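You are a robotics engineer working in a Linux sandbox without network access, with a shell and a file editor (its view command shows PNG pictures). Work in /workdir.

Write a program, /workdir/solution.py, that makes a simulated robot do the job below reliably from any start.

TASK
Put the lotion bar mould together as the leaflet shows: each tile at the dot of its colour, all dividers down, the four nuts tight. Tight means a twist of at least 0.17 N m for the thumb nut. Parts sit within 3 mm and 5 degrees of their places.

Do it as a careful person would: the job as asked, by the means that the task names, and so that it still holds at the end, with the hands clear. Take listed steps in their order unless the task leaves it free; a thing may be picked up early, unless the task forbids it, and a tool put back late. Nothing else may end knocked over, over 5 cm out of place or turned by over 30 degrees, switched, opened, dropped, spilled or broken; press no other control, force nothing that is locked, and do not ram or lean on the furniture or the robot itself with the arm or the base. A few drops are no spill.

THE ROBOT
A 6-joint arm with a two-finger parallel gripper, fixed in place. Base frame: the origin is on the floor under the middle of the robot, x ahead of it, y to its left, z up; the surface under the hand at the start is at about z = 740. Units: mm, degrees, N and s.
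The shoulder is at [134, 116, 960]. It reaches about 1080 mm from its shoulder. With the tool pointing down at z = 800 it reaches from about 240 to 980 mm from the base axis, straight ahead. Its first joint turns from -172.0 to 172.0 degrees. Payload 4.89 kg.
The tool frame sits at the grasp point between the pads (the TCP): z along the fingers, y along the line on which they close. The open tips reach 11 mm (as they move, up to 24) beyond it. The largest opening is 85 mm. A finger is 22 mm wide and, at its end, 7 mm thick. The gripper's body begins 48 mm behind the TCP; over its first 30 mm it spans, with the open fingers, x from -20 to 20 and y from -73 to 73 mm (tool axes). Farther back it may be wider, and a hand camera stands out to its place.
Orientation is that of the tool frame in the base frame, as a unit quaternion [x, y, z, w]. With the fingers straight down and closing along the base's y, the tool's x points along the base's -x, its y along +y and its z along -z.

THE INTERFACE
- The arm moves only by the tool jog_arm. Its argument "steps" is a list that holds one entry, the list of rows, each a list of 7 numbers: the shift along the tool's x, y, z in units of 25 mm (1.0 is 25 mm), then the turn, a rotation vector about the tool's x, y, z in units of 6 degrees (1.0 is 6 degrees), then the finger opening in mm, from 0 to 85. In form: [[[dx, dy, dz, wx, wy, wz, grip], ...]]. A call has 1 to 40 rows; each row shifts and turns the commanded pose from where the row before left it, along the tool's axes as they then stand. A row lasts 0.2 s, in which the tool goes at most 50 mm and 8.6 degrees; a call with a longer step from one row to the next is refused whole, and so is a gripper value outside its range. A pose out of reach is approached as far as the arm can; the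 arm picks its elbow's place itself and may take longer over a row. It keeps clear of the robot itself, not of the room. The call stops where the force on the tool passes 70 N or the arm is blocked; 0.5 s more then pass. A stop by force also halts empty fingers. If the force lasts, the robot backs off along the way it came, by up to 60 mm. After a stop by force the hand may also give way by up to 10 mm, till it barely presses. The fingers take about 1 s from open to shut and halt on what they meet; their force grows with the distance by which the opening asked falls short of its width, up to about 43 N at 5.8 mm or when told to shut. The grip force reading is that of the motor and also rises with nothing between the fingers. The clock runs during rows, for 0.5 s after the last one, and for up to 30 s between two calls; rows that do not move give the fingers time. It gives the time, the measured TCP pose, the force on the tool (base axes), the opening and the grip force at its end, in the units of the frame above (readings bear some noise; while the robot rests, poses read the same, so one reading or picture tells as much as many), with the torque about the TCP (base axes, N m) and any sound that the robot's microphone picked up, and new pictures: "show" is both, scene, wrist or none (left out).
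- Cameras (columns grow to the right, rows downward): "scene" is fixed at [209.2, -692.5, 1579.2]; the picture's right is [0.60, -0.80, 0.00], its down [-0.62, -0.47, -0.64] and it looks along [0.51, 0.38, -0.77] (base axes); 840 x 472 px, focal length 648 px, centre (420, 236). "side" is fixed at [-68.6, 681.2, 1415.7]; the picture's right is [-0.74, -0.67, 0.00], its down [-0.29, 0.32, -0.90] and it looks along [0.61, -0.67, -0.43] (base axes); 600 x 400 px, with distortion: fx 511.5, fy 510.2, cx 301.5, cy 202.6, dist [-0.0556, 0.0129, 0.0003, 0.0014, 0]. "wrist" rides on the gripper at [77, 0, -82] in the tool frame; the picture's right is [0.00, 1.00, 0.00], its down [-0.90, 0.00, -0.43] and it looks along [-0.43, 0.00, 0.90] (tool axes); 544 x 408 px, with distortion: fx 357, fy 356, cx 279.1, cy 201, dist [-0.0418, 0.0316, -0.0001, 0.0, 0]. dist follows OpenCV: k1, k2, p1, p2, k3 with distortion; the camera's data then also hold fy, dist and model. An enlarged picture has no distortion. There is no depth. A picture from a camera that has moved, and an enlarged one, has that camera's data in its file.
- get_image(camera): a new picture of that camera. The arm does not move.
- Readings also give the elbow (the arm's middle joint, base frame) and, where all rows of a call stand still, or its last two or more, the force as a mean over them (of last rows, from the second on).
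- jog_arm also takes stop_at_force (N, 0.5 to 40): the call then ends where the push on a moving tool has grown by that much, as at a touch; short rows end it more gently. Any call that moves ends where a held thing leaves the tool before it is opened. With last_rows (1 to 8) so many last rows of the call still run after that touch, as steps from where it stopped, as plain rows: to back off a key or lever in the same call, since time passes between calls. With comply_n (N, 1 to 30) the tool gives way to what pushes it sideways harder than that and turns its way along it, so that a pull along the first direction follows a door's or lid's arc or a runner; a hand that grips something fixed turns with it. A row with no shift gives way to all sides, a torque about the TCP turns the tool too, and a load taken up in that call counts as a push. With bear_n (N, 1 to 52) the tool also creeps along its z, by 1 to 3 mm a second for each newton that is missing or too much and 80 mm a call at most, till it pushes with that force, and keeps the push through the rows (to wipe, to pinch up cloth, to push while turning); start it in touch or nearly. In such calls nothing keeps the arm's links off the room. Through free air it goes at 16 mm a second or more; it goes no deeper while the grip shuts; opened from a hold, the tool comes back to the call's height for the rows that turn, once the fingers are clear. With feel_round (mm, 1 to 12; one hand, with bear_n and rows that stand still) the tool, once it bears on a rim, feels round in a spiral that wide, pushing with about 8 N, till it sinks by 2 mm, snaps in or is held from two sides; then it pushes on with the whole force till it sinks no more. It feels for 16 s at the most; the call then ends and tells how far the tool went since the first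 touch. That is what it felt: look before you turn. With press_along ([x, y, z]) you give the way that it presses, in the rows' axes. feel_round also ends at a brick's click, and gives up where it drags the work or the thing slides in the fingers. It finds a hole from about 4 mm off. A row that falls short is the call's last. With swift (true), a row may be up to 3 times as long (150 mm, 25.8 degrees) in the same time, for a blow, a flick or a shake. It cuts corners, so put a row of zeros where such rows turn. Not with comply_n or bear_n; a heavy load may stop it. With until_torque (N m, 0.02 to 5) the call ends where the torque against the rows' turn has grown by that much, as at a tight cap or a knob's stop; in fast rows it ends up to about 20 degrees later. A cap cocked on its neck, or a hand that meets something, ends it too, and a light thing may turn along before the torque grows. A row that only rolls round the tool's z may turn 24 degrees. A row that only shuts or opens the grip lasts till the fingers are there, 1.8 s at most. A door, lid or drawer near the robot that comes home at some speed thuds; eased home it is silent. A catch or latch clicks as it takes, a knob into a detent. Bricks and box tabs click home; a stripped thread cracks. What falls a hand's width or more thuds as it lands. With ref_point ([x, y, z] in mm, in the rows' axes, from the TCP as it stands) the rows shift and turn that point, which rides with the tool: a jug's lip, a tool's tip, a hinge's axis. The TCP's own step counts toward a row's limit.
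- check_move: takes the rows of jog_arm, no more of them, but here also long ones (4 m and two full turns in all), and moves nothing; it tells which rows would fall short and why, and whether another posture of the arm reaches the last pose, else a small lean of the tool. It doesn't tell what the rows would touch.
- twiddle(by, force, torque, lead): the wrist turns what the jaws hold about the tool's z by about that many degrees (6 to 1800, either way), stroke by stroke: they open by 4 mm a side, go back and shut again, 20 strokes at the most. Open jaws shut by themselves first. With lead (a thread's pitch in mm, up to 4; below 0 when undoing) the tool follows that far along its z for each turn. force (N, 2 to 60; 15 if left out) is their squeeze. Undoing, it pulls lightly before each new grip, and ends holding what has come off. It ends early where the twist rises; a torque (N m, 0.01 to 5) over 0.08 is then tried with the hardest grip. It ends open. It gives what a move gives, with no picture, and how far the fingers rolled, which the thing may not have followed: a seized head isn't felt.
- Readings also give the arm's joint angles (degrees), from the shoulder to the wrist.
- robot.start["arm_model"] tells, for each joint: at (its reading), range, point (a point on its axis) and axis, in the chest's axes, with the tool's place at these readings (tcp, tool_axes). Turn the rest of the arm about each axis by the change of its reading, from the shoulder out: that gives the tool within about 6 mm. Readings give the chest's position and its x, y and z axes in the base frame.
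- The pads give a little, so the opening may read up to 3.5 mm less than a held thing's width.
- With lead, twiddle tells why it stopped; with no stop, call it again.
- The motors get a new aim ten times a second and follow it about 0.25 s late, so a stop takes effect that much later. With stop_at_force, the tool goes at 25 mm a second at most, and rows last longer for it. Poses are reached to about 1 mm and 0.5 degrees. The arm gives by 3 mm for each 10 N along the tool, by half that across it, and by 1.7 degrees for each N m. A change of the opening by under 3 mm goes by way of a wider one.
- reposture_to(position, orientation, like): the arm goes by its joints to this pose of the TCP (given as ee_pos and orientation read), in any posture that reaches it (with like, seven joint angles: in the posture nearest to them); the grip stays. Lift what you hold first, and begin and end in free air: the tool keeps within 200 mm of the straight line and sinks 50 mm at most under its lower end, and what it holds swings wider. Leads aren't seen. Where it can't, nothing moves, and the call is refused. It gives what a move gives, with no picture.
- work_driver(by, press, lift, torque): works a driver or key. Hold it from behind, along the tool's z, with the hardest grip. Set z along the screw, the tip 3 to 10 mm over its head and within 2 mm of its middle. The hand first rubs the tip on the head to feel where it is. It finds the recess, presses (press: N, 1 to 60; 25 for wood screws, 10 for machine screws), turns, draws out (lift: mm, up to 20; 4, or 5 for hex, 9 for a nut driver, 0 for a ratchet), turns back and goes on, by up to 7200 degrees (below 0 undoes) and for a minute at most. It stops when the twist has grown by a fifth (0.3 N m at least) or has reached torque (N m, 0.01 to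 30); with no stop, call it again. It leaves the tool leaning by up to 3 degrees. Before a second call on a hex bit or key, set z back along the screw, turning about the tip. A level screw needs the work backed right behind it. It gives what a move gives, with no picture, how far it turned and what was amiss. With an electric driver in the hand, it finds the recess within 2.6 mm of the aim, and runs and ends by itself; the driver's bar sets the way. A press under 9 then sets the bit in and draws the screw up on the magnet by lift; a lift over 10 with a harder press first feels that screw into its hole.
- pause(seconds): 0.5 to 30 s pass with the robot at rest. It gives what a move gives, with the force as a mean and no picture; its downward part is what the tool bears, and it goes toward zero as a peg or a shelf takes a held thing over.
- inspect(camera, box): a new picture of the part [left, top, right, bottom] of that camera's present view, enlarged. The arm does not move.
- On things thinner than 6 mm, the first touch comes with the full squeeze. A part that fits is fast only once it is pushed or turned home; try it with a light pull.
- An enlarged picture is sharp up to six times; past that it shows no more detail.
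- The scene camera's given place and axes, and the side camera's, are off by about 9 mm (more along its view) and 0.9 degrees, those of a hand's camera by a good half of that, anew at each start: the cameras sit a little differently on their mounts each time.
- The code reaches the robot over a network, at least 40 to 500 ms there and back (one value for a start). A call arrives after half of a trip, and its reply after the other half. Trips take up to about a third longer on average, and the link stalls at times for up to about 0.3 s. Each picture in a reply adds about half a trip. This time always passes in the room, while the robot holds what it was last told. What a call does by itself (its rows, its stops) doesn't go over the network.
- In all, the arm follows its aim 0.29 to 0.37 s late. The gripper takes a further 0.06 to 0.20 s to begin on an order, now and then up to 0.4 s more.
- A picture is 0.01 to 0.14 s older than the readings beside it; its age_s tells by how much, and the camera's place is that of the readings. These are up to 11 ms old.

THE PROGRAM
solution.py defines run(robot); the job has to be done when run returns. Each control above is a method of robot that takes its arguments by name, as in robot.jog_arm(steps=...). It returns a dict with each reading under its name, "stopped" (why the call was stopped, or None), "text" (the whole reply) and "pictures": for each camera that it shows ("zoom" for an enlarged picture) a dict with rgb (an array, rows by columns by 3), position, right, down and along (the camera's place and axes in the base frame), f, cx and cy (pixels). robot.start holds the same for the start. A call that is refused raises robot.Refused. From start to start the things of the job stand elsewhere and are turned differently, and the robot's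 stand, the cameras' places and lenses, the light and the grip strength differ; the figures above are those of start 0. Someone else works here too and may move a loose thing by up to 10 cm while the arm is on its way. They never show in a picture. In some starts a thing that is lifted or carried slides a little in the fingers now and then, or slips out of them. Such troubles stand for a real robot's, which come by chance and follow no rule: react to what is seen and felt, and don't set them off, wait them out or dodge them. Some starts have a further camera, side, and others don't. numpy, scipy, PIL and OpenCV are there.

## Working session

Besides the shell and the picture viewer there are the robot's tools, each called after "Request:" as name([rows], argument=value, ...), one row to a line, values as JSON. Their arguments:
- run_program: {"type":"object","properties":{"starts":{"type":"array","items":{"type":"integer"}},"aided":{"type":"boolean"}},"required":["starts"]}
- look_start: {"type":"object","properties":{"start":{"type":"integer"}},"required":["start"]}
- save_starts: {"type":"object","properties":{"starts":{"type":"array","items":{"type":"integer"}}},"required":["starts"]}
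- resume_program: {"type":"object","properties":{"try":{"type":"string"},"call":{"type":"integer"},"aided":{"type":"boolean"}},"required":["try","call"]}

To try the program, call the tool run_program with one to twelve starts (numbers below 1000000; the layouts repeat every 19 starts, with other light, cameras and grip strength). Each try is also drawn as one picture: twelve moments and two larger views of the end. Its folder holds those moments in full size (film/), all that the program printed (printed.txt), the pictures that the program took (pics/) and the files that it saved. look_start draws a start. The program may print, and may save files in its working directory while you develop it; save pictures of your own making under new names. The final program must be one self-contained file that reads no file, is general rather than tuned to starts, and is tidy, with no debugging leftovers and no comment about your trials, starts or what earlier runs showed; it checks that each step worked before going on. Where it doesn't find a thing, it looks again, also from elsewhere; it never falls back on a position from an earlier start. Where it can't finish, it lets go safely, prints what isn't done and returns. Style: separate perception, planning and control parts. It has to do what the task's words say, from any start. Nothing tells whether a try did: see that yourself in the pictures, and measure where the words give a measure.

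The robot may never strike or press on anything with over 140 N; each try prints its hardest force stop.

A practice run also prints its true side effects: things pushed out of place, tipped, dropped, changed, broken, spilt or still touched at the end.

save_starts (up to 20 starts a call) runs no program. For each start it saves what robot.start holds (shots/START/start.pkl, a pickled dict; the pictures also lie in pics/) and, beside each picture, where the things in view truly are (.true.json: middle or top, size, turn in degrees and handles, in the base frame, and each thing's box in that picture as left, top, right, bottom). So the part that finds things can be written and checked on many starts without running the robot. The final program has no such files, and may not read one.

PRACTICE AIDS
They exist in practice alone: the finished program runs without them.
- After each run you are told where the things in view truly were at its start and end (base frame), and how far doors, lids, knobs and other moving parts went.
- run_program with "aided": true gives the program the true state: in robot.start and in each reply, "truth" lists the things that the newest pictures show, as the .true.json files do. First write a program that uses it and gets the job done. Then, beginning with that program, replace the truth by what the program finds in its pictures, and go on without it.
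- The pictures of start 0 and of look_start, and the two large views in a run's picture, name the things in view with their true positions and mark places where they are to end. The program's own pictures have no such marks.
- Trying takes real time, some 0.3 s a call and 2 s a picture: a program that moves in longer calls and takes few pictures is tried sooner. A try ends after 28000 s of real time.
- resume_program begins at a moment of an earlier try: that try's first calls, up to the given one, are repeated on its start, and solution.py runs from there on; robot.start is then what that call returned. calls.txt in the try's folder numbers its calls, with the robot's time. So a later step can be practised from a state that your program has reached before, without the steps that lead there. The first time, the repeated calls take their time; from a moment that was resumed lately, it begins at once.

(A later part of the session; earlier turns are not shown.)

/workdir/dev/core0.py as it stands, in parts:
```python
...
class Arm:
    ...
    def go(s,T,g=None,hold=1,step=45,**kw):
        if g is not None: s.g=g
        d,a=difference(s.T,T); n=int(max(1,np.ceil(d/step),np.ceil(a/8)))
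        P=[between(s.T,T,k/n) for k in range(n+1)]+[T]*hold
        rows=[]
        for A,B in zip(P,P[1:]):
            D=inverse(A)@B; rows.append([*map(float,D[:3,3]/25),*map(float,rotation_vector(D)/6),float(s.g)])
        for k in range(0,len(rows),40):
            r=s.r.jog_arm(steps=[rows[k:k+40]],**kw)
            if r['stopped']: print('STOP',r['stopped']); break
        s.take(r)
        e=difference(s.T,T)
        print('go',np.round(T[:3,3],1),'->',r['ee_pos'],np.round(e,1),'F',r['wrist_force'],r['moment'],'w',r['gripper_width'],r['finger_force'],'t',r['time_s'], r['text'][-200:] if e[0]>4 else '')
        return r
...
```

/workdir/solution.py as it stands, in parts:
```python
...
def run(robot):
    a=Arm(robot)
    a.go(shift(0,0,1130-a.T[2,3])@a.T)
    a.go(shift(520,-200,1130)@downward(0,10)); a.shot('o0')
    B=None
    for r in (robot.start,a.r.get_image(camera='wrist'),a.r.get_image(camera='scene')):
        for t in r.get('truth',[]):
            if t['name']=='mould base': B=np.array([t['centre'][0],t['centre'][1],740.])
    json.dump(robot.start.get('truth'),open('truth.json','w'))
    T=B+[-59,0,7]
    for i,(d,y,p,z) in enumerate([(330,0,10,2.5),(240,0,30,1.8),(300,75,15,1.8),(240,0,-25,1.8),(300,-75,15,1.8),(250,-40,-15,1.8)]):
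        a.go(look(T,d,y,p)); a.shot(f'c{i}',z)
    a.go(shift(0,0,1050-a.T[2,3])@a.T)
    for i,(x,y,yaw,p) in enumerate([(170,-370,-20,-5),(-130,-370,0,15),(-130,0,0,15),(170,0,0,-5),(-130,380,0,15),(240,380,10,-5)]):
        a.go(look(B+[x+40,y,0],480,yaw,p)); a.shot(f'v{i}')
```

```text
go [ 443.5 -198.   858.1] -> [444.3, -197.1, 858.0] [1.2 0.5] F [1.0, 0.9, -0.4] [0.0, -0.01, 0.02] w 85.2 0.0 t 16.0 
go [ 523.7 -196.9  942.9] -> [523.3, -196.1, 942.7] [0.9 0.4] F [0.3, 0.4, 0.8] [0.03, 0.01, -0.01] w 85.2 0.1 t 19.4 
go [ 473.1 -155.3  878. ] -> [473.4, -155.1, 877.8] [0.4 0.4] F [0.7, -0.2, -0.2] [0.02, -0.01, 0.03] w 85.2 0.1 t 21.9 
go [ 473.4 -155.1 1050. ] -> [473.7, -155.2, 1049.9] [0.3 0.2] F [0.0, -0.1, 0.0] [-0.02, -0.04, 0.0] w 85.2 0.1 t 24.0 
go [ 643.4 -513.5 1078.9] -> [644.3, -514.6, 1078.6] [1.4 0.2] F [0.5, 0.6, 0.2] [-0.02, 0.02, 0.02] w 85.2 0.0 t 26.7 
go [ 459.3 -568.  1112.9] -> [459.9, -568.2, 1112.4] [0.8 0.1] F [0.3, -0.5, -0.5] [-0.02, 0.03, 0.01] w 85.2 0.0 t 29.0 
go [ 459.3 -198.  1112.9] -> [458.4, -198.1, 1113.8] [1.3 0.2] F [-0.7, -0.2, -0.2] [0.03, 0.01, 0.0] w 85.2 0.0 t 32.1 
go [ 633.8 -198.  1078.9] -> [633.4, -197.7, 1077.2] [1.8 0.3] F [0.1, -0.4, -0.5] [0.02, 0.0, 0.02] w 85.2 0.0 t 34.2 
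go [ 459.3  182.  1112.9] -> [458.8, 182.8, 1113.3] [1.  0.3] F [-0.2, 0.5, 0.1] [-0.02, 0.02, -0.01] w 85.2 0.1 t 37.4 
go [ 706.2  154.4 1078.9] -> [704.8, 154.5, 1077.7] [1.9 0.3] F [0.1, -1.2, 0.2] [0.01, 0.01, -0.02] w 85.2 0.2 t 39.9

start 22: the program ran to its end; ended at 39 s after 30 calls; force stops 0; side effects: none; picture: runs/006_start22/film.png
truly, at the start (base frame, mm): mould base middle [683.0, -198.0, 766.0], turned -90.0 degrees; purple stamp tile middle [629.0, -421.0, 754.0], turned -91.0 degrees; yellow stamp tile middle [628.0, -496.0, 754.0], turned -91.0 degrees; blue stamp tile middle [627.0, -571.0, 754.0], turned -91.0 degrees; green stamp tile middle [703.0, -457.0, 754.0], turned -91.0 degrees; pink stamp tile middle [709.0, -581.0, 754.0], turned -78.0 degrees; grooved wall middle [817.0, -169.0, 756.0], turned 90.0 degrees; grooved wall middle [723.0, 78.0, 765.0], turned 2.0 degrees; divider plate middle [794.0, -403.0, 772.0], turned -91.0 degrees; divider plate middle [793.0, -441.0, 772.0], turned -91.0 degrees; divider plate middle [793.0, -479.0, 772.0], turned -91.0 degrees; divider plate middle [792.0, -517.0, 772.0], turned -91.0 degrees; divider plate middle [792.0, -555.0, 772.0], turned -91.0 degrees; divider plate middle [791.0, -593.0, 772.0], turned -91.0 degrees; thumb nut middle [631.0, 154.0, 762.0], turned -178.0 degrees; thumb nut middle [691.0, 156.0, 762.0], turned -178.0 degrees
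truly, at the end (base frame, mm): mould base middle [683.0, -198.0, 766.0], turned -90.0 degrees; purple stamp tile middle [629.0, -421.0, 754.0], turned -91.0 degrees; yellow stamp tile middle [628.0, -496.0, 754.0], turned -91.0 degrees; blue stamp tile middle [627.0, -571.0, 754.0], turned -91.0 degrees; green stamp tile middle [703.0, -457.0, 754.0], turned -91.0 degrees; pink stamp tile middle [709.0, -581.0, 754.0], turned -78.0 degrees; grooved wall middle [817.0, -169.0, 756.0], turned 90.0 degrees; grooved wall middle [723.0, 78.0, 765.0], turned 2.0 degrees; divider plate middle [794.0, -403.0, 772.0], turned -91.0 degrees; divider plate middle [793.0, -441.0, 772.0], turned -91.0 degrees; divider plate middle [793.0, -479.0, 772.0], turned -91.0 degrees; divider plate middle [792.0, -517.0, 772.0], turned -91.0 degrees; divider plate middle [792.0, -555.0, 772.0], turned -91.0 degrees; divider plate middle [791.0, -593.0, 772.0], turned -91.0 degrees; thumb nut middle [631.0, 154.0, 762.0], turned -178.0 degrees; thumb nut middle [691.0, 156.0, 762.0], turned -178.0 degrees
go [ 206.1 -462.6 1130. ] -> [206.8, -461.5, 1128.8] [1.8 0. ] F [0.4, 0.0, -0.1] [0.03, 0.0, 0.0] w 85.1 0.1 t 1.6 
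go [ 520. -200. 1130.] -> [519.2, -201.6, 1130.2] [1.8 0.4] F [-0.2, -0.8, -0.3] [0.01, 0.01, 0.03] w 85.1 0.0 t 4.5 
go [ 597.8 -198.   971. ] -> [596.5, -195.3, 971.3] [3.  0.3] F [-0.7, -0.4, -0.1] [0.02, 0.0, 0.02] w 85.1 0.0 t 7.0 
go [ 668.8 -198.   876.7] -> [670.9, -200.7, 878.5] [3.8 0.1] F [-0.3, 0.3, 0.5] [0.02, -0.01, -0.02] w 85.1 0.0 t 8.8 
go [ 623.7 -199.1  942.9] -> [623.0, -197.3, 940.9] [2.8 0.3] F [-0.2, -0.1, 0.6] [0.0, 0.0, 0.0] w 85.1 0.1 t 12.0 
go [ 543.5 -198.   858.1] -> [543.4, -198.6, 857.8] [0.7 0.5] F [0.1, -0.2, 0.1] [0.01, 0.01, 0.01] w 85.1 0.1 t 15.3 
go [ 623.7 -196.9  942.9] -> [624.0, -197.2, 942.8] [0.4 0.1] F [-0.9, -0.1, -0.1] [-0.01, -0.02, -0.01] w 85.1 0.1 t 18.7 
go [ 573.1 -155.3  878. ] -> [573.4, -154.6, 877.3] [1.  0.4] F [0.2, 0.3, 0.6] [0.0, 0.04, 0.04] w 85.1 0.0 t 21.1 
go [ 573.4 -154.6 1050. ] -> [572.9, -155.2, 1051.1] [1.3 0.1] F [0.0, -0.4, 0.3] [0.0, 0.01, 0.03] w 85.1 0.0 t 23.1 
go [ 743.4 -513.5 1078.9] -> [742.2, -513.5, 1078.6] [1.2 0.4] F [-0.3, -0.2, -0.4] [-0.01, 0.01, 0.05] w 85.1 0.1 t 25.9 
go [ 559.3 -568.  1112.9] -> [561.5, -568.1, 1111.0] [2.9 0.4] F [0.4, 0.5, 0.4] [0.0, -0.04, -0.02] w 85.1 0.1 t 28.1 
go [ 559.3 -198.  1112.9] -> [559.5, -197.0, 1113.1] [1.  0.3] F [0.7, -0.4, 0.8] [0.0, 0.01, -0.02] w 85.1 0.1 t 31.1 
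go [ 733.8 -198.  1078.9] -> [734.8, -197.8, 1079.9] [1.4 0.2] F [0.0, 0.1, 0.0] [0.02, -0.02, -0.07] w 85.1 0.0 t 33.2 
go [ 559.3  182.  1112.9] -> [558.7, 180.5, 1113.1] [1.6 0.1] F [-0.7, -0.1, 1.1] [0.0, -0.04, -0.02] w 85.1 0.0 t 36.5 
go [ 806.2  154.4 1078.9] -> [806.8, 154.4, 1076.2] [2.8 0.2] F [0.9, 0.7, 0.1] [-0.01, -0.01, -0.02] w 85.1 0.0 t 38.8

start 23: the program ran to its end; ended at 46 s after 30 calls; force stops 0; side effects: none; picture: runs/006_start23/film.png
truly, at the start (base frame, mm): mould base middle [583.0, -298.0, 766.0], turned -90.0 degrees; purple stamp tile middle [535.0, -504.0, 754.0], turned -92.0 degrees; yellow stamp tile middle [533.0, -579.0, 754.0], turned -92.0 degrees; blue stamp tile middle [531.0, -654.0, 754.0], turned -92.0 degrees; green stamp tile middle [609.0, -541.0, 754.0], turned -92.0 degrees; pink stamp tile middle [649.0, -717.0, 751.0], turned 101.0 degrees; grooved wall middle [623.0, -92.0, 765.0], turned 0.0 degrees; grooved wall middle [623.0, -27.0, 765.0], turned 0.0 degrees; divider plate middle [701.0, -489.0, 772.0], turned -92.0 degrees; divider plate middle [700.0, -527.0, 772.0], turned -92.0 degrees; divider plate middle [699.0, -565.0, 772.0], turned -92.0 degrees; divider plate middle [698.0, -603.0, 772.0], turned -92.0 degrees; divider plate middle [697.0, -641.0, 772.0], turned -92.0 degrees; divider plate middle [696.0, -679.0, 772.0], turned -92.0 degrees; thumb nut middle [436.0, -22.0, 753.0], turned 94.0 degrees; thumb nut middle [593.0, 52.0, 762.0], turned 180.0 degrees
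truly, at the end (base frame, mm): mould base middle [583.0, -298.0, 766.0], turned -90.0 degrees; purple stamp tile middle [535.0, -504.0, 754.0], turned -92.0 degrees; yellow stamp tile middle [533.0, -579.0, 754.0], turned -92.0 degrees; blue stamp tile middle [531.0, -654.0, 754.0], turned -92.0 degrees; green stamp tile middle [609.0, -541.0, 754.0], turned -92.0 degrees; pink stamp tile middle [649.0, -717.0, 751.0], turned 101.0 degrees; grooved wall middle [623.0, -92.0, 765.0], turned 0.0 degrees; grooved wall middle [623.0, -27.0, 765.0], turned 0.0 degrees; divider plate middle [701.0, -489.0, 772.0], turned -92.0 degrees; divider plate middle [700.0, -527.0, 772.0], turned -92.0 degrees; divider plate middle [699.0, -565.0, 772.0], turned -92.0 degrees; divider plate middle [698.0, -603.0, 772.0], turned -92.0 degrees; divider plate middle [697.0, -641.0, 772.0], turned -92.0 degrees; divider plate middle [696.0, -679.0, 772.0], turned -92.0 degrees; thumb nut middle [436.0, -22.0, 753.0], turned 94.0 degrees; thumb nut middle [593.0, 52.0, 762.0], turned 180.0 degrees
go [ 399.2 -367.9 1130. ] -> [398.8, -366.9, 1129.9] [1.1 0. ] F [-0.5, 0.4, -0.4] [0.02, 0.0, -0.01] w 85.1 0.1 t 1.5 
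go [ 520. -200. 1130.] -> [520.2, -200.1, 1131.0] [1.  0.3] F [0.0, -0.6, 0.0] [0.02, -0.02, 0.07] w 85.1 0.1 t 3.8 
go [ 497.8 -298.   971. ] -> [498.9, -298.9, 968.9] [2.5 0.3] F [-0.4, -0.1, 0.5] [0.01, 0.0, -0.04] w 85.1 0.1 t 7.5 
go [ 568.8 -298.   876.7] -> [567.9, -297.2, 876.3] [1.3 0.3] F [-0.1, 0.1, 0.4] [-0.02, -0.02, 0.02] w 85.1 0.2 t 9.8 
go [ 523.7 -299.1  942.9] -> [524.6, -299.9, 944.1] [1.7 0.1] F [0.4, 0.3, 0.0] [0.01, 0.01, -0.03] w 85.1 0.0 t 13.5 
go [ 443.5 -298.   858.1] -> [442.6, -297.5, 858.4] [1.  0.3] F [-0.5, 0.4, -0.3] [0.0, 0.03, 0.0] w 85.1 0.1 t 17.4 
go [ 523.7 -296.9  942.9] -> [523.1, -296.5, 942.8] [0.8 0.2] F [0.1, -0.1, -0.7] [0.0, 0.01, 0.03] w 85.1 0.0 t 21.4 
go [ 473.1 -255.3  878. ] -> [474.5, -255.4, 878.0] [1.5 0.2] F [0.6, -0.5, -0.4] [0.01, -0.01, 0.02] w 85.1 0.0 t 24.4 
go [ 474.5 -255.4 1050. ] -> [472.4, -255.7, 1049.6] [2.2 0. ] F [-0.3, -1.2, 0.1] [-0.02, -0.02, 0.01] w 85.1 0.1 t 26.9 
go [ 643.4 -613.5 1078.9] -> [644.2, -612.8, 1080.2] [1.7 0.2] F [0.8, 0.1, 0.9] [0.02, 0.01, 0.01] w 85.1 0.1 t 29.9 
go [ 459.3 -668.  1112.9] -> [459.9, -668.5, 1113.4] [0.9 0.2] F [0.1, 0.3, 0.2] [-0.02, 0.04, 0.0] w 85.1 0.0 t 32.6 
go [ 459.3 -298.  1112.9] -> [456.5, -298.4, 1113.9] [3.  0.2] F [-0.6, 0.3, -0.2] [-0.01, -0.04, 0.01] w 85.1 0.0 t 36.1 
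go [ 633.8 -298.  1078.9] -> [635.6, -297.9, 1078.4] [1.9 0.2] F [-0.9, -0.2, -0.5] [-0.01, 0.0, 0.02] w 85.1 0.1 t 38.8 
go [ 459.3   82.  1112.9] -> [458.3, 82.0, 1110.5] [2.7 0.4] F [0.5, 0.2, 1.2] [-0.01, -0.01, 0.02] w 85.1 0.0 t 42.6 
go [ 706.2   54.4 1078.9] -> [705.7, 54.1, 1077.1] [1.9 0.5] F [-0.2, 0.4, -0.2] [0.01, -0.02, 0.02] w 85.1 0.1 t 45.5

start 24: the program ran to its end; ended at 37 s after 30 calls; force stops 0; side effects: none; picture: runs/006_start24/film.png
truly, at the start (base frame, mm): mould base middle [583.0, -198.0, 766.0], turned -90.0 degrees; purple stamp tile middle [517.0, -452.0, 754.0], turned -83.0 degrees; yellow stamp tile middle [527.0, -527.0, 754.0], turned -83.0 degrees; blue stamp tile middle [537.0, -601.0, 754.0], turned -83.0 degrees; green stamp tile middle [596.0, -477.0, 754.0], turned -83.0 degrees; pink stamp tile middle [606.0, -557.0, 754.0], turned -83.0 degrees; grooved wall middle [713.0, -185.0, 756.0], turned 83.0 degrees; grooved wall middle [775.0, 204.0, 750.0], turned 114.0 degrees; divider plate middle [678.0, -411.0, 772.0], turned -83.0 degrees; divider plate middle [683.0, -449.0, 772.0], turned -83.0 degrees; divider plate middle [688.0, -487.0, 772.0], turned -83.0 degrees; divider plate middle [693.0, -524.0, 772.0], turned -83.0 degrees; divider plate middle [698.0, -562.0, 772.0], turned -83.0 degrees; divider plate middle [703.0, -600.0, 772.0], turned -83.0 degrees; thumb nut middle [521.0, 151.0, 762.0], turned -180.0 degrees; thumb nut middle [581.0, 151.0, 762.0], turned -180.0 degrees
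truly, at the end (base frame, mm): mould base middle [583.0, -198.0, 766.0], turned -90.0 degrees; purple stamp tile middle [517.0, -452.0, 754.0], turned -83.0 degrees; yellow stamp tile middle [527.0, -527.0, 754.0], turned -83.0 degrees; blue stamp tile middle [537.0, -601.0, 754.0], turned -83.0 degrees; green stamp tile middle [596.0, -477.0, 754.0], turned -83.0 degrees; pink stamp tile middle [606.0, -557.0, 754.0], turned -83.0 degrees; grooved wall middle [713.0, -185.0, 756.0], turned 83.0 degrees; grooved wall middle [775.0, 204.0, 750.0], turned 114.0 degrees; divider plate middle [678.0, -411.0, 772.0], turned -83.0 degrees; divider plate middle [683.0, -449.0, 772.0], turned -83.0 degrees; divider plate middle [688.0, -487.0, 772.0], turned -83.0 degrees; divider plate middle [693.0, -524.0, 772.0], turned -83.0 degrees; divider plate middle [698.0, -562.0, 772.0], turned -83.0 degrees; divider plate middle [703.0, -600.0, 772.0], turned -83.0 degrees; thumb nut middle [521.0, 151.0, 762.0], turned -180.0 degrees; thumb nut middle [581.0, 151.0, 762.0], turned -180.0 degrees
-0.04] w 85.2 0.0 t 1.6 
go [ 520. -200. 1130.] -> [515.6, -200.3, 1131.7] [4.7 0.3] F [0.4, 0.2, 0.5] [-0.02, -0.03, 0.0] w 85.2 0.1 t 4.3 -35.8]
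elbow: [88.6, -14.1, 1382.6]
joints allow a turn about the tool's z of: [210.0, -140.0]
chest position: [-0.0, 0.1, 959.9]
chest axes: [[1.0, 0.0001, 0.0], [-0.0001, 1.0, 0.0], [0.0, 0.0, 1.0]]
go [ 497.8 -198.   971. ] -> [502.4, -199.4, 972.2] [4.9 0.3] F [-0.1, 0.3, -0.2] [-0.02, 0.03, 0.03] w 85.2 0.1 t 6.4 95.9, -37.1]
elbow: [103.7, -22.7, 1382.6]
joints allow a turn about the tool's z of: [210.0, -130.0]
chest position: [-0.0, 0.1, 959.9]
chest axes: [[1.0, 0.0, 0.0], [0.0, 1.0, 0.0], [0.0, 0.0, 1.0]]
go [ 568.8 -198.   876.7] -> [564.1, -195.9, 874.9] [5.5 0.3] F [0.0, 0.3, -0.1] [-0.01, 0.01, -0.01] w 85.2 0.1 t 8.1 104.2, -25.9]
elbow: [250.8, -99.4, 1327.0]
joints allow a turn about the tool's z of: [200.0, -150.0]
chest position: [0.1, 0.1, 959.9]
chest axes: [[1.0, 0.0, 0.0], [0.0, 1.0, 0.0], [0.0, 0.0, 1.0]]
go [ 523.7 -199.1  942.9] -> [525.6, -199.8, 944.4] [2.5 0.4] F [-0.2, 0.9, 0.0] [0.02, 0.0, 0.0] w 85.2 0.1 t 11.2 
go [ 443.5 -198.   858.1] -> [444.9, -196.8, 857.8] [1.9 0.3] F [-0.2, 0.3, 0.3] [0.04, 0.01, 0.02] w 85.2 0.0 t 14.4 
go [ 523.7 -196.9  942.9] -> [523.3, -196.7, 944.0] [1.2 0.2] F [-0.1, -0.4, 0.3] [-0.01, -0.01, 0.01] w 85.2 0.1 t 17.7 
go [ 473.1 -155.3  878. ] -> [472.5, -155.4, 877.8] [0.6 0.3] F [-1.1, 0.4, 0.1] [-0.02, 0.0, 0.0] w 85.2 0.1 t 19.9 
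go [ 472.5 -155.4 1050. ] -> [474.7, -154.4, 1049.3] [2.5 0.2] F [0.0, -0.8, 0.2] [0.03, -0.01, -0.03] w 85.2 0.1 t 21.8 
go [ 643.4 -513.5 1078.9] -> [642.4, -514.0, 1078.1] [1.4 0.4] F [1.0, 0.9, 1.0] [0.01, 0.01, 0.01] w 85.2 0.0 t 24.5 
go [ 459.3 -568.  1112.9] -> [461.2, -568.2, 1111.4] [2.4 0.3] F [-0.8, -0.1, -0.3] [0.03, 0.01, 0.02] w 85.2 0.0 t 26.5 
go [ 459.3 -198.  1112.9] -> [455.7, -198.1, 1114.0] [3.8 0.3] F [0.6, -0.1, 0.7] [-0.01, 0.0, 0.01] w 85.2 0.1 t 29.4 
go [ 633.8 -198.  1078.9] -> [636.5, -198.7, 1077.7] [3.1 0.3] F [-0.6, 0.2, 0.6] [0.03, -0.01, 0.0] w 85.2 0.1 t 31.5 
go [ 459.3  182.  1112.9] -> [455.1, 183.0, 1113.2] [4.3 0.3] F [0.4, 0.5, 0.0] [0.02, 0.02, -0.01] w 85.2 0.0 t 34.5 .7, 6.0]
elbow: [45.8, 5.2, 1385.0]
joints allow a turn about the tool's z of: [170.0, -180.0]
chest position: [-0.0, 0.1, 959.9]
chest axes: [[1.0, 0.0001, 0.0], [-0.0001, 1.0, 0.0], [0.0, 0.0, 1.0]]
go [ 706.2  154.4 1078.9] -> [708.8, 156.0, 1080.0] [3.2 0.3] F [-0.6, -0.3, 0.2] [0.02, -0.04, 0.01] w 85.2 0.1 t 36.8

start 25: the program ran to its end; ended at 42 s after 30 calls; force stops 0; side effects: none; picture: runs/006_start25/film.png
truly, at the start (base frame, mm): mould base middle [683.0, -198.0, 766.0], turned -90.0 degrees; purple stamp tile middle [631.0, -427.0, 754.0], turned -91.0 degrees; yellow stamp tile middle [630.0, -502.0, 754.0], turned -91.0 degrees; blue stamp tile middle [628.0, -577.0, 754.0], turned -91.0 degrees; green stamp tile middle [705.0, -464.0, 754.0], turned -91.0 degrees; pink stamp tile middle [704.0, -544.0, 754.0], turned -91.0 degrees; grooved wall middle [811.0, -127.0, 762.0], turned -86.0 degrees; grooved wall middle [723.0, 73.0, 765.0], turned 0.0 degrees; divider plate middle [797.0, -411.0, 772.0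], turned -91.0 degrees; divider plate middle [796.0, -449.0, 772.0], turned -91.0 degrees; divider plate middle [795.0, -487.0, 772.0], turned -91.0 degrees; divider plate middle [794.0, -525.0, 772.0], turned -91.0 degrees; divider plate middle [793.0, -563.0, 772.0], turned -91.0 degrees; divider plate middle [792.0, -601.0, 772.0], turned -91.0 degrees; thumb nut middle [633.0, 152.0, 762.0], turned 180.0 degrees; thumb nut middle [693.0, 152.0, 762.0], turned 180.0 degrees
truly, at the end (base frame, mm): mould base middle [683.0, -198.0, 766.0], turned -90.0 degrees; purple stamp tile middle [631.0, -427.0, 754.0], turned -91.0 degrees; yellow stamp tile middle [630.0, -502.0, 754.0], turned -91.0 degrees; blue stamp tile middle [628.0, -577.0, 754.0], turned -91.0 degrees; green stamp tile middle [705.0, -464.0, 754.0], turned -91.0 degrees; pink stamp tile middle [704.0, -544.0, 754.0], turned -91.0 degrees; grooved wall middle [811.0, -127.0, 762.0], turned -86.0 degrees; grooved wall middle [723.0, 73.0, 765.0], turned 0.0 degrees; divider plate middle [797.0, -411.0, 772.0], turned -91.0 degrees; divider plate middle [796.0, -449.0, 772.0], turned -91.0 degrees; divider plate middle [795.0, -487.0, 772.0], turned -91.0 degrees; divider plate middle [794.0, -525.0, 772.0], turned -91.0 degrees; divider plate middle [793.0, -563.0, 772.0], turned -91.0 degrees; divider plate middle [792.0, -601.0, 772.0], turned -91.0 degrees; thumb nut middle [633.0, 152.0, 762.0], turned 180.0 degrees; thumb nut middle [693.0, 152.0, 762.0], turned 180.0 degrees
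go [ 579.3  168.3 1130. ] -> [578.5, 168.8, 1129.3] [1.2 0. ] F [0.1, -0.5, -0.1] [0.0, -0.02, 0.01] w 85.2 0.2 t 1.6 
go [ 520. -200. 1130.] -> [519.8, -200.7, 1130.8] [1.1 0.2] F [-0.7, 0.1, 0.2] [0.01, -0.03, 0.0] w 85.2 0.0 t 4.5 
go [ 597.8 -198.   971. ] -> [598.4, -197.9, 971.5] [0.8 0.2] F [0.4, 0.6, -0.2] [-0.01, 0.0, -0.03] w 85.2 0.2 t 7.4 
go [ 668.8 -198.   876.7] -> [668.7, -197.7, 876.1] [0.7 0.6] F [0.2, -0.3, 0.0] [-0.02, -0.02, -0.01] w 85.2 0.0 t 9.4 
go [ 623.7 -199.1  942.9] -> [625.0, -198.9, 944.4] [2.  0.3] F [0.5, 0.6, 0.6] [-0.02, 0.02, 0.01] w 85.2 0.0 t 12.8 
go [ 543.5 -198.   858.1] -> [542.9, -199.1, 857.7] [1.3 0.5] F [1.2, -0.1, -0.1] [0.04, 0.02, 0.0] w 85.2 0.2 t 16.4 
go [ 623.7 -196.9  942.9] -> [623.9, -195.7, 942.7] [1.3 0.5] F [-0.5, 0.4, -0.6] [0.01, -0.01, 0.0] w 85.2 0.0 t 20.0 
go [ 573.1 -155.3  878. ] -> [573.4, -155.1, 877.7] [0.5 0.5] F [0.5, 0.2, 0.3] [-0.04, 0.01, 0.0] w 85.2 0.3 t 22.5 
go [ 573.4 -155.1 1050. ] -> [574.1, -154.8, 1049.3] [1.  0.2] F [0.2, -0.4, -0.2] [0.0, 0.0, -0.01] w 85.2 0.0 t 24.7 
go [ 743.4 -513.5 1078.9] -> [745.9, -513.3, 1077.6] [2.8 0.4] F [-0.4, 0.2, -0.4] [-0.02, 0.05, 0.03] w 85.2 0.1 t 27.5 
go [ 559.3 -568.  1112.9] -> [559.8, -568.7, 1114.7] [1.9 0.2] F [0.6, -0.2, -0.2] [0.03, 0.04, -0.02] w 85.2 0.0 t 30.0 
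go [ 559.3 -198.  1112.9] -> [558.2, -197.6, 1111.8] [1.7 0.4] F [-0.2, 1.0, -0.7] [-0.03, 0.03, 0.03] w 85.2 0.0 t 33.2 
go [ 733.8 -198.  1078.9] -> [734.2, -198.0, 1080.4] [1.5 0.5] F [0.6, -0.6, -0.1] [-0.02, 0.03, 0.0] w 85.2 0.1 t 35.3 
go [ 559.3  182.  1112.9] -> [559.7, 182.4, 1112.1] [1.  0.6] F [-0.4, 0.0, -0.1] [-0.02, -0.02, -0.01] w 85.2 0.0 t 38.7 
go [ 806.2  154.4 1078.9] -> [805.3, 154.4, 1077.6] [1.6 0.4] F [-0.2, -0.6, -0.7] [0.01, -0.03, -0.02] w 85.2 0.1 t 41.3

start 26: the program ran to its end; ended at 39 s after 30 calls; force stops 0; side effects: none; picture: runs/006_start26/film.png
truly, at the start (base frame, mm): mould base middle [583.0, -198.0, 766.0], turned -90.0 degrees; purple stamp tile middle [523.0, -424.0, 754.0], turned -89.0 degrees; yellow stamp tile middle [524.0, -499.0, 754.0], turned -89.0 degrees; blue stamp tile middle [525.0, -574.0, 754.0], turned -89.0 degrees; green stamp tile middle [599.0, -458.0, 754.0], turned -89.0 degrees; pink stamp tile middle [604.0, -608.0, 754.0], turned -125.0 degrees; grooved wall middle [623.0, 8.0, 765.0], turned 0.0 degrees; grooved wall middle [623.0, 73.0, 765.0], turned 0.0 degrees; divider plate middle [688.0, -402.0, 772.0], turned -89.0 degrees; divider plate middle [689.0, -440.0, 772.0], turned -89.0 degrees; divider plate middle [689.0, -478.0, 772.0], turned -89.0 degrees; divider plate middle [690.0, -516.0, 772.0], turned -89.0 degrees; divider plate middle [690.0, -554.0, 772.0], turned -89.0 degrees; divider plate middle [690.0, -592.0, 772.0], turned -89.0 degrees; thumb nut middle [533.0, 152.0, 762.0], turned 180.0 degrees; thumb nut middle [593.0, 152.0, 762.0], turned 180.0 degrees
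truly, at the end (base frame, mm): mould base middle [583.0, -198.0, 766.0], turned -90.0 degrees; purple stamp tile middle [523.0, -424.0, 754.0], turned -89.0 degrees; yellow stamp tile middle [524.0, -499.0, 754.0], turned -89.0 degrees; blue stamp tile middle [525.0, -574.0, 754.0], turned -89.0 degrees; green stamp tile middle [599.0, -458.0, 754.0], turned -89.0 degrees; pink stamp tile middle [604.0, -608.0, 754.0], turned -125.0 degrees; grooved wall middle [623.0, 8.0, 765.0], turned 0.0 degrees; grooved wall middle [623.0, 73.0, 765.0], turned 0.0 degrees; divider plate middle [688.0, -402.0, 772.0], turned -89.0 degrees; divider plate middle [689.0, -440.0, 772.0], turned -89.0 degrees; divider plate middle [689.0, -478.0, 772.0], turned -89.0 degrees; divider plate middle [690.0, -516.0, 772.0], turned -89.0 degrees; divider plate middle [690.0, -554.0, 772.0], turned -89.0 degrees; divider plate middle [690.0, -592.0, 772.0], turned -89.0 degrees; thumb nut middle [533.0, 152.0, 762.0], turned 180.0 degrees; thumb nut middle [593.0, 152.0, 762.0], turned 180.0 degrees
go [ 497.2 -252.6 1130. ] -> [496.9, -252.2, 1130.9] [1. 0.] F [0.2, -0.5, 0.5] [-0.01, 0.02, -0.01] w 85.0 0.1 t 1.8 
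go [ 520. -200. 1130.] -> [520.6, -200.2, 1130.0] [0.6 0.3] F [-1.3, -0.1, 0.1] [-0.01, 0.01, 0.02] w 85.0 0.0 t 3.2 
go [ 497.8 -198.   971. ] -> [498.8, -198.6, 972.1] [1.6 0.3] F [-0.4, 0.3, 0.4] [0.0, 0.01, 0.0] w 85.0 0.1 t 5.8 
go [ 568.8 -198.   876.7] -> [567.9, -197.7, 875.4] [1.6 0.2] F [-0.1, -0.5, -0.3] [0.01, 0.02, 0.01] w 85.0 0.0 t 7.7 
go [ 523.7 -199.1  942.9] -> [524.2, -198.4, 942.4] [1.  0.2] F [0.3, -1.0, 0.4] [0.0, -0.03, 0.01] w 85.0 0.0 t 11.0 
go [ 443.5 -198.   858.1] -> [443.3, -196.8, 857.5] [1.4 0.4] F [0.3, 0.3, 0.0] [-0.01, 0.02, -0.03] w 85.0 0.1 t 14.5 
go [ 523.7 -196.9  942.9] -> [524.5, -197.6, 943.6] [1.2 0.3] F [1.0, 0.2, 0.4] [0.01, 0.03, 0.03] w 85.0 0.0 t 17.9 
go [ 473.1 -155.3  878. ] -> [472.5, -155.2, 878.4] [0.7 0.4] F [-0.4, -0.6, 0.5] [-0.04, -0.02, 0.01] w 85.0 0.0 t 20.4 
go [ 472.5 -155.2 1050. ] -> [471.5, -155.0, 1049.5] [1.1 0. ] F [1.1, -0.3, 0.0] [0.03, -0.02, 0.0] w 85.0 0.1 t 22.4 
go [ 643.4 -513.5 1078.9] -> [646.8, -513.9, 1076.5] [4.2 0.4] F [-0.4, -0.1, 0.1] [-0.04, 0.0, 0.0] w 85.0 0.0 t 25.2 .2]
elbow: [223.0, -201.1, 1298.6]
joints allow a turn about the tool's z of: [200.0, -140.0]
chest position: [-0.0, -0.3, 960.0]
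chest axes: [[1.0, -0.0001, 0.0], [0.0001, 1.0, 0.0], [0.0, 0.0, 1.0]]
go [ 459.3 -568.  1112.9] -> [457.3, -568.7, 1114.2] [2.5 0.1] F [0.6, -0.3, 0.2] [0.0, 0.01, -0.03] w 85.0 0.0 t 27.6 
go [ 459.3 -198.  1112.9] -> [460.1, -196.5, 1113.1] [1.7 0.2] F [0.7, 0.1, -0.6] [-0.01, -0.03, -0.02] w 85.0 0.1 t 30.6 
go [ 633.8 -198.  1078.9] -> [634.1, -198.4, 1079.5] [0.8 0.3] F [-1.0, 0.2, 0.4] [-0.03, -0.01, 0.0] w 85.0 0.1 t 32.7 
go [ 459.3  182.  1112.9] -> [457.5, 182.1, 1111.8] [2.2 0.3] F [-0.1, 0.4, -0.7] [-0.03, 0.01, -0.01] w 85.0 0.1 t 36.0 
go [ 706.2  154.4 1078.9] -> [707.6, 155.2, 1080.2] [2.1 0.4] F [0.5, 0.0, 0.6] [-0.03, -0.01, 0.01] w 85.0 0.0 t 38.5

start 27: the program ran to its end; ended at 43 s after 30 calls; force stops 0; side effects: none; picture: runs/006_start27/film.png
truly, at the start (base frame, mm): mould base middle [583.0, -98.0, 766.0], turned -90.0 degrees; purple stamp tile middle [526.0, -303.0, 754.0], turned -91.0 degrees; yellow stamp tile middle [525.0, -378.0, 754.0], turned -91.0 degrees; blue stamp tile middle [524.0, -453.0, 754.0], turned -91.0 degrees; green stamp tile middle [601.0, -339.0, 754.0], turned -91.0 degrees; pink stamp tile middle [604.0, -446.0, 754.0], turned -65.0 degrees; grooved wall middle [620.0, 98.0, 765.0], turned 3.0 degrees; grooved wall middle [757.0, 170.0, 765.0], turned 176.0 degrees; divider plate middle [692.0, -285.0, 772.0], turned -91.0 degrees; divider plate middle [691.0, -323.0, 772.0], turned -91.0 degrees; divider plate middle [690.0, -361.0, 772.0], turned -91.0 degrees; divider plate middle [690.0, -399.0, 772.0], turned -91.0 degrees; divider plate middle [689.0, -437.0, 772.0], turned -91.0 degrees; divider plate middle [689.0, -475.0, 772.0], turned -91.0 degrees; thumb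 nut middle [417.0, 177.0, 753.0], turned 125.0 degrees; thumb nut middle [583.0, 240.0, 762.0], turned -177.0 degrees
truly, at the end (base frame, mm): mould base middle [583.0, -98.0, 766.0], turned -90.0 degrees; purple stamp tile middle [526.0, -303.0, 754.0], turned -91.0 degrees; yellow stamp tile middle [525.0, -378.0, 754.0], turned -91.0 degrees; blue stamp tile middle [524.0, -453.0, 754.0], turned -91.0 degrees; green stamp tile middle [601.0, -339.0, 754.0], turned -91.0 degrees; pink stamp tile middle [604.0, -446.0, 754.0], turned -65.0 degrees; grooved wall middle [620.0, 98.0, 765.0], turned 3.0 degrees; grooved wall middle [757.0, 170.0, 765.0], turned 176.0 degrees; divider plate middle [692.0, -285.0, 772.0], turned -91.0 degrees; divider plate middle [691.0, -323.0, 772.0], turned -91.0 degrees; divider plate middle [690.0, -361.0, 772.0], turned -91.0 degrees; divider plate middle [690.0, -399.0, 772.0], turned -91.0 degrees; divider plate middle [689.0, -437.0, 772.0], turned -91.0 degrees; divider plate middle [689.0, -475.0, 772.0], turned -91.0 degrees; thumb nut middle [417.0, 177.0, 753.0], turned 125.0 degrees; thumb nut middle [583.0, 240.0, 762.0], turned -177.0 degrees
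523.7 -99.1 942.9] -> [527.7, -97.1, 943.9] [4.6 0.4] F [-0.5, -0.3, 0.1] [-0.01, 0.0, -0.04] w 85.0 0.0 t 12.1  105.2, -95.5]
elbow: [96.0, -6.3, 1381.6]
joints allow a turn about the tool's z of: [270.0, -80.0]
chest position: [-0.1, -0.0, 959.9]
chest axes: [[1.0, 0.0, 0.0], [0.0, 1.0, 0.0], [0.0, 0.0, 1.0]]
go [443.5 -98.  858.1] -> [443.1, -96.6, 860.4] [2.7 0.2] F [-1.3, 0.0, 1.0] [0.02, -0.03, 0.03] w 85.0 0.1 t 15.9 
go [523.7 -96.9 942.9] -> [524.0, -98.6, 941.7] [2.1 0.1] F [1.3, -0.5, 0.5] [0.0, -0.01, 0.03] w 85.0 0.2 t 19.6 
go [473.1 -55.3 878. ] -> [472.6, -56.1, 879.0] [1.4 0.3] F [0.1, 0.2, 0.0] [-0.05, -0.03, 0.04] w 85.0 0.0 t 22.4 
go [ 472.6  -56.1 1050. ] -> [475.7, -52.4, 1049.0] [4.9 0.2] F [-0.2, 0.7, 0.1] [0.04, 0.01, 0.0] w 85.0 0.1 t 24.8  94.3, 16.2]
elbow: [-57.2, 55.1, 1364.8]
joints allow a turn about the tool's z of: [150.0, -190.0]
chest position: [-0.1, -0.0, 959.9]
chest axes: [[1.0, 0.0, 0.0], [0.0, 1.0, 0.0], [0.0, 0.0, 1.0]]
go [ 643.4 -413.5 1078.9] -> [638.2, -419.3, 1080.1] [7.8 0.3] F [0.6, 0.0, 1.0] [0.0, 0.01, -0.01] w 85.0 0.0 t 27.7 .3]
elbow: [192.3, -138.4, 1341.1]
joints allow a turn about the tool's z of: [200.0, -140.0]
chest position: [-0.1, -0.1, 959.9]
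chest axes: [[1.0, -0.0001, 0.0], [0.0001, 1.0, 0.0], [0.0, 0.0, 1.0]]
go [ 459.3 -468.  1112.9] -> [462.3, -465.0, 1116.3] [5.4 0.4] F [-0.2, 0.2, 0.3] [-0.04, -0.01, -0.02] w 85.0 0.1 t 30.2 .5, -55.9]
elbow: [148.7, -125.7, 1353.5]
joints allow a turn about the tool's z of: [230.0, -120.0]
chest position: [-0.1, -0.0, 959.9]
chest axes: [[1.0, 0.0, 0.0], [0.0, 1.0, 0.0], [0.0, 0.0, 1.0]]
go [ 459.3  -98.  1112.9] -> [455.7, -97.4, 1107.4] [6.7 0.3] F [-0.3, -0.3, 0.5] [0.01, 0.0, 0.02] w 85.0 0.0 t 33.6 -27.8]
elbow: [28.0, 25.4, 1383.1]
joints allow a turn about the tool's z of: [200.0, -140.0]
chest position: [-0.1, -0.0, 959.9]
chest axes: [[1.0, 0.0001, 0.0], [-0.0001, 1.0, 0.0], [0.0, 0.0, 1.0]]
go [ 633.8  -98.  1078.9] -> [636.1, -97.5, 1078.4] [2.4 0.2] F [0.0, 0.2, 0.0] [-0.01, -0.02, 0.0] w 85.0 0.1 t 36.1 
go [ 459.3  282.  1112.9] -> [458.1, 276.8, 1113.3] [5.4 0.1] F [-0.7, -0.1, -1.6] [-0.01, 0.03, 0.01] w 85.0 0.1 t 39.7  16.1]
elbow: [86.9, 17.3, 1385.3]
joints allow a turn about the tool's z of: [160.0, -190.0]
chest position: [-0.1, -0.0, 959.9]
chest axes: [[1.0, 0.0001, 0.0], [-0.0001, 1.0, 0.0], [0.0, 0.0, 1.0]]
go [ 706.2  254.4 1078.9] -> [707.5, 251.5, 1077.5] [3.4 0.3] F [-0.3, -0.6, -0.4] [-0.02, 0.0, 0.0] w 85.0 0.1 t 42.4

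start 28: the program ran to its end; ended at 49 s after 30 calls; force stops 0; side effects: none; picture: runs/006_start28/film.png
truly, at the start (base frame, mm): mould base middle [583.0, -198.0, 766.0], turned -90.0 degrees; purple stamp tile middle [528.0, -389.0, 754.0], turned -95.0 degrees; yellow stamp tile middle [522.0, -464.0, 754.0], turned -95.0 degrees; blue stamp tile middle [516.0, -539.0, 754.0], turned -95.0 degrees; green stamp tile middle [600.0, -430.0, 754.0], turned -95.0 degrees; pink stamp tile middle [589.0, -575.0, 754.0], turned -164.0 degrees; grooved wall middle [623.0, 8.0, 765.0], turned 0.0 degrees; grooved wall middle [623.0, 73.0, 765.0], turned 0.0 degrees; divider plate middle [694.0, -383.0, 772.0], turned -95.0 degrees; divider plate middle [691.0, -420.0, 772.0], turned -95.0 degrees; divider plate middle [688.0, -458.0, 772.0], turned -95.0 degrees; divider plate middle [685.0, -496.0, 772.0], turned -95.0 degrees; divider plate middle [682.0, -534.0, 772.0], turned -95.0 degrees; divider plate middle [679.0, -572.0, 772.0], turned -95.0 degrees; thumb nut middle [533.0, 152.0, 762.0], turned 180.0 degrees; thumb nut middle [593.0, 152.0, 762.0], turned 180.0 degrees
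truly, at the end (base frame, mm): mould base middle [583.0, -198.0, 766.0], turned -90.0 degrees; purple stamp tile middle [528.0, -389.0, 754.0], turned -95.0 degrees; yellow stamp tile middle [522.0, -464.0, 754.0], turned -95.0 degrees; green stamp tile middle [600.0, -430.0, 754.0], turned -95.0 degrees; grooved wall middle [623.0, 8.0, 765.0], turned 0.0 degrees; grooved wall middle [623.0, 73.0, 765.0], turned 0.0 degrees; divider plate middle [694.0, -383.0, 772.0], turned -95.0 degrees; divider plate middle [691.0, -420.0, 772.0], turned -95.0 degrees; divider plate middle [688.0, -458.0, 772.0], turned -95.0 degrees; divider plate middle [685.0, -496.0, 772.0], turned -95.0 degrees; divider plate middle [682.0, -534.0, 772.0], turned -95.0 degrees; divider plate middle [679.0, -572.0, 772.0], turned -95.0 degrees; thumb nut middle [533.0, 152.0, 762.0], turned 180.0 degrees; thumb nut middle [593.0, 152.0, 762.0], turned 180.0 degrees; thumb nut middle [654.0, 197.0, 762.0], turned -127.0 degrees; thumb nut middle [816.0, 59.0, 753.0], turned -123.0 degrees
go [ 454.1  -94.9 1130. ] -> [453.7, -95.8, 1130.0] [1. 0.] F [-0.3, 0.0, 0.2] [0.0, -0.01, -0.04] w 85.2 0.0 t 1.6 
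go [ 520. -200. 1130.] -> [519.0, -197.4, 1130.8] [2.9 0.1] F [0.4, 0.5, -0.3] [-0.01, 0.0, 0.01] w 85.2 0.1 t 3.4 
go [ 497.8 -198.   971. ] -> [498.0, -199.3, 970.2] [1.5 0. ] F [0.2, -0.6, 0.5] [-0.02, 0.02, -0.03] w 85.2 0.0 t 7.5 
go [ 568.8 -198.   876.7] -> [569.5, -198.7, 875.3] [1.7 0.2] F [-0.4, 0.1, -0.1] [-0.01, -0.02, 0.0] w 85.2 0.1 t 10.2 
go [ 523.7 -199.1  942.9] -> [524.1, -199.2, 943.8] [1.  0.4] F [0.3, 0.5, -0.4] [0.02, 0.0, 0.01] w 85.2 0.1 t 14.1 
go [ 443.5 -198.   858.1] -> [442.8, -197.7, 858.7] [0.9 0.2] F [0.1, -0.5, 0.4] [0.02, 0.0, -0.03] w 85.2 0.0 t 18.2 
go [ 523.7 -196.9  942.9] -> [524.0, -196.6, 941.4] [1.6 0.3] F [0.1, -0.6, 0.0] [-0.01, 0.02, 0.01] w 85.2 0.1 t 22.4 
go [ 473.1 -155.3  878. ] -> [472.1, -156.3, 879.7] [2.2 0.3] F [0.9, 0.2, -0.2] [0.0, 0.02, -0.02] w 85.2 0.1 t 25.5 
go [ 472.1 -156.3 1050. ] -> [472.0, -153.2, 1049.0] [3.3 0.1] F [0.0, -0.1, 0.3] [-0.01, 0.0, -0.03] w 85.2 0.0 t 28.3 
go [ 643.4 -513.5 1078.9] -> [641.5, -515.9, 1080.0] [3.2 0.2] F [0.0, 0.2, 0.0] [0.01, 0.0, 0.0] w 85.2 0.0 t 31.4 
go [ 459.3 -568.  1112.9] -> [461.7, -569.7, 1110.9] [3.6 0.4] F [-0.4, 0.3, 0.4] [-0.02, -0.02, 0.01] w 85.2 0.1 t 34.4 
go [ 459.3 -198.  1112.9] -> [456.3, -195.6, 1112.6] [3.9 0.1] F [-0.3, 1.0, 0.3] [0.01, 0.03, 0.05] w 85.2 0.0 t 38.1 
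go [ 633.8 -198.  1078.9] -> [637.9, -200.4, 1081.0] [5.2 0.4] F [0.2, 0.1, 0.2] [0.01, -0.01, 0.01] w 85.2 0.1 t 41.1 87.1, -32.9]
elbow: [140.6, -42.6, 1374.7]
joints allow a turn about the tool's z of: [200.0, -140.0]
chest position: [0.0, -0.1, 959.9]
chest axes: [[1.0, 0.0, 0.0], [0.0, 1.0, 0.0], [0.0, 0.0, 1.0]]
go [ 459.3  182.  1112.9] -> [457.8, 186.2, 1110.2] [5.2 0.3] F [-0.1, 0.9, 0.4] [0.02, 0.04, 0.04] w 85.2 0.1 t 45.0 .6, 6.3]
elbow: [48.0, 4.4, 1382.7]
joints allow a turn about the tool's z of: [160.0, -180.0]
chest position: [0.0, -0.1, 959.9]
chest axes: [[1.0, 0.0001, 0.0], [-0.0001, 1.0, 0.0], [0.0, 0.0, 1.0]]
go [ 706.2  154.4 1078.9] -> [708.3, 152.1, 1082.3] [4.6 0.2] F [0.8, -0.3, 0.0] [-0.01, 0.01, -0.03] w 85.2 0.1 t 48.2 8, 89.3, -8.8]
elbow: [201.3, 9.9, 1360.2]
joints allow a turn about the tool's z of: [180.0, -160.0]
chest position: [0.0, -0.1, 959.9]
chest axes: [[1.0, 0.0, 0.0], [0.0, 1.0, 0.0], [0.0, 0.0, 1.0]]
```

```bash
cd /workdir; sed -i "s/^        print('go',/        log('go',/" dev/core0.py; cat >> dev/core0.py <<'E'
def log(*a):
    with open('log.txt','a') as f: print(*a,file=f)
E
sed -n '/^def run/,$p' solution.py | sed 's/(170,-370,-20,-5)/(170,-370,-20,-15)/' > /tmp/run.py; cat dev/src/a_geometry.py dev/core0.py /tmp/run.py > solution.py
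```

```text
(no output)
```

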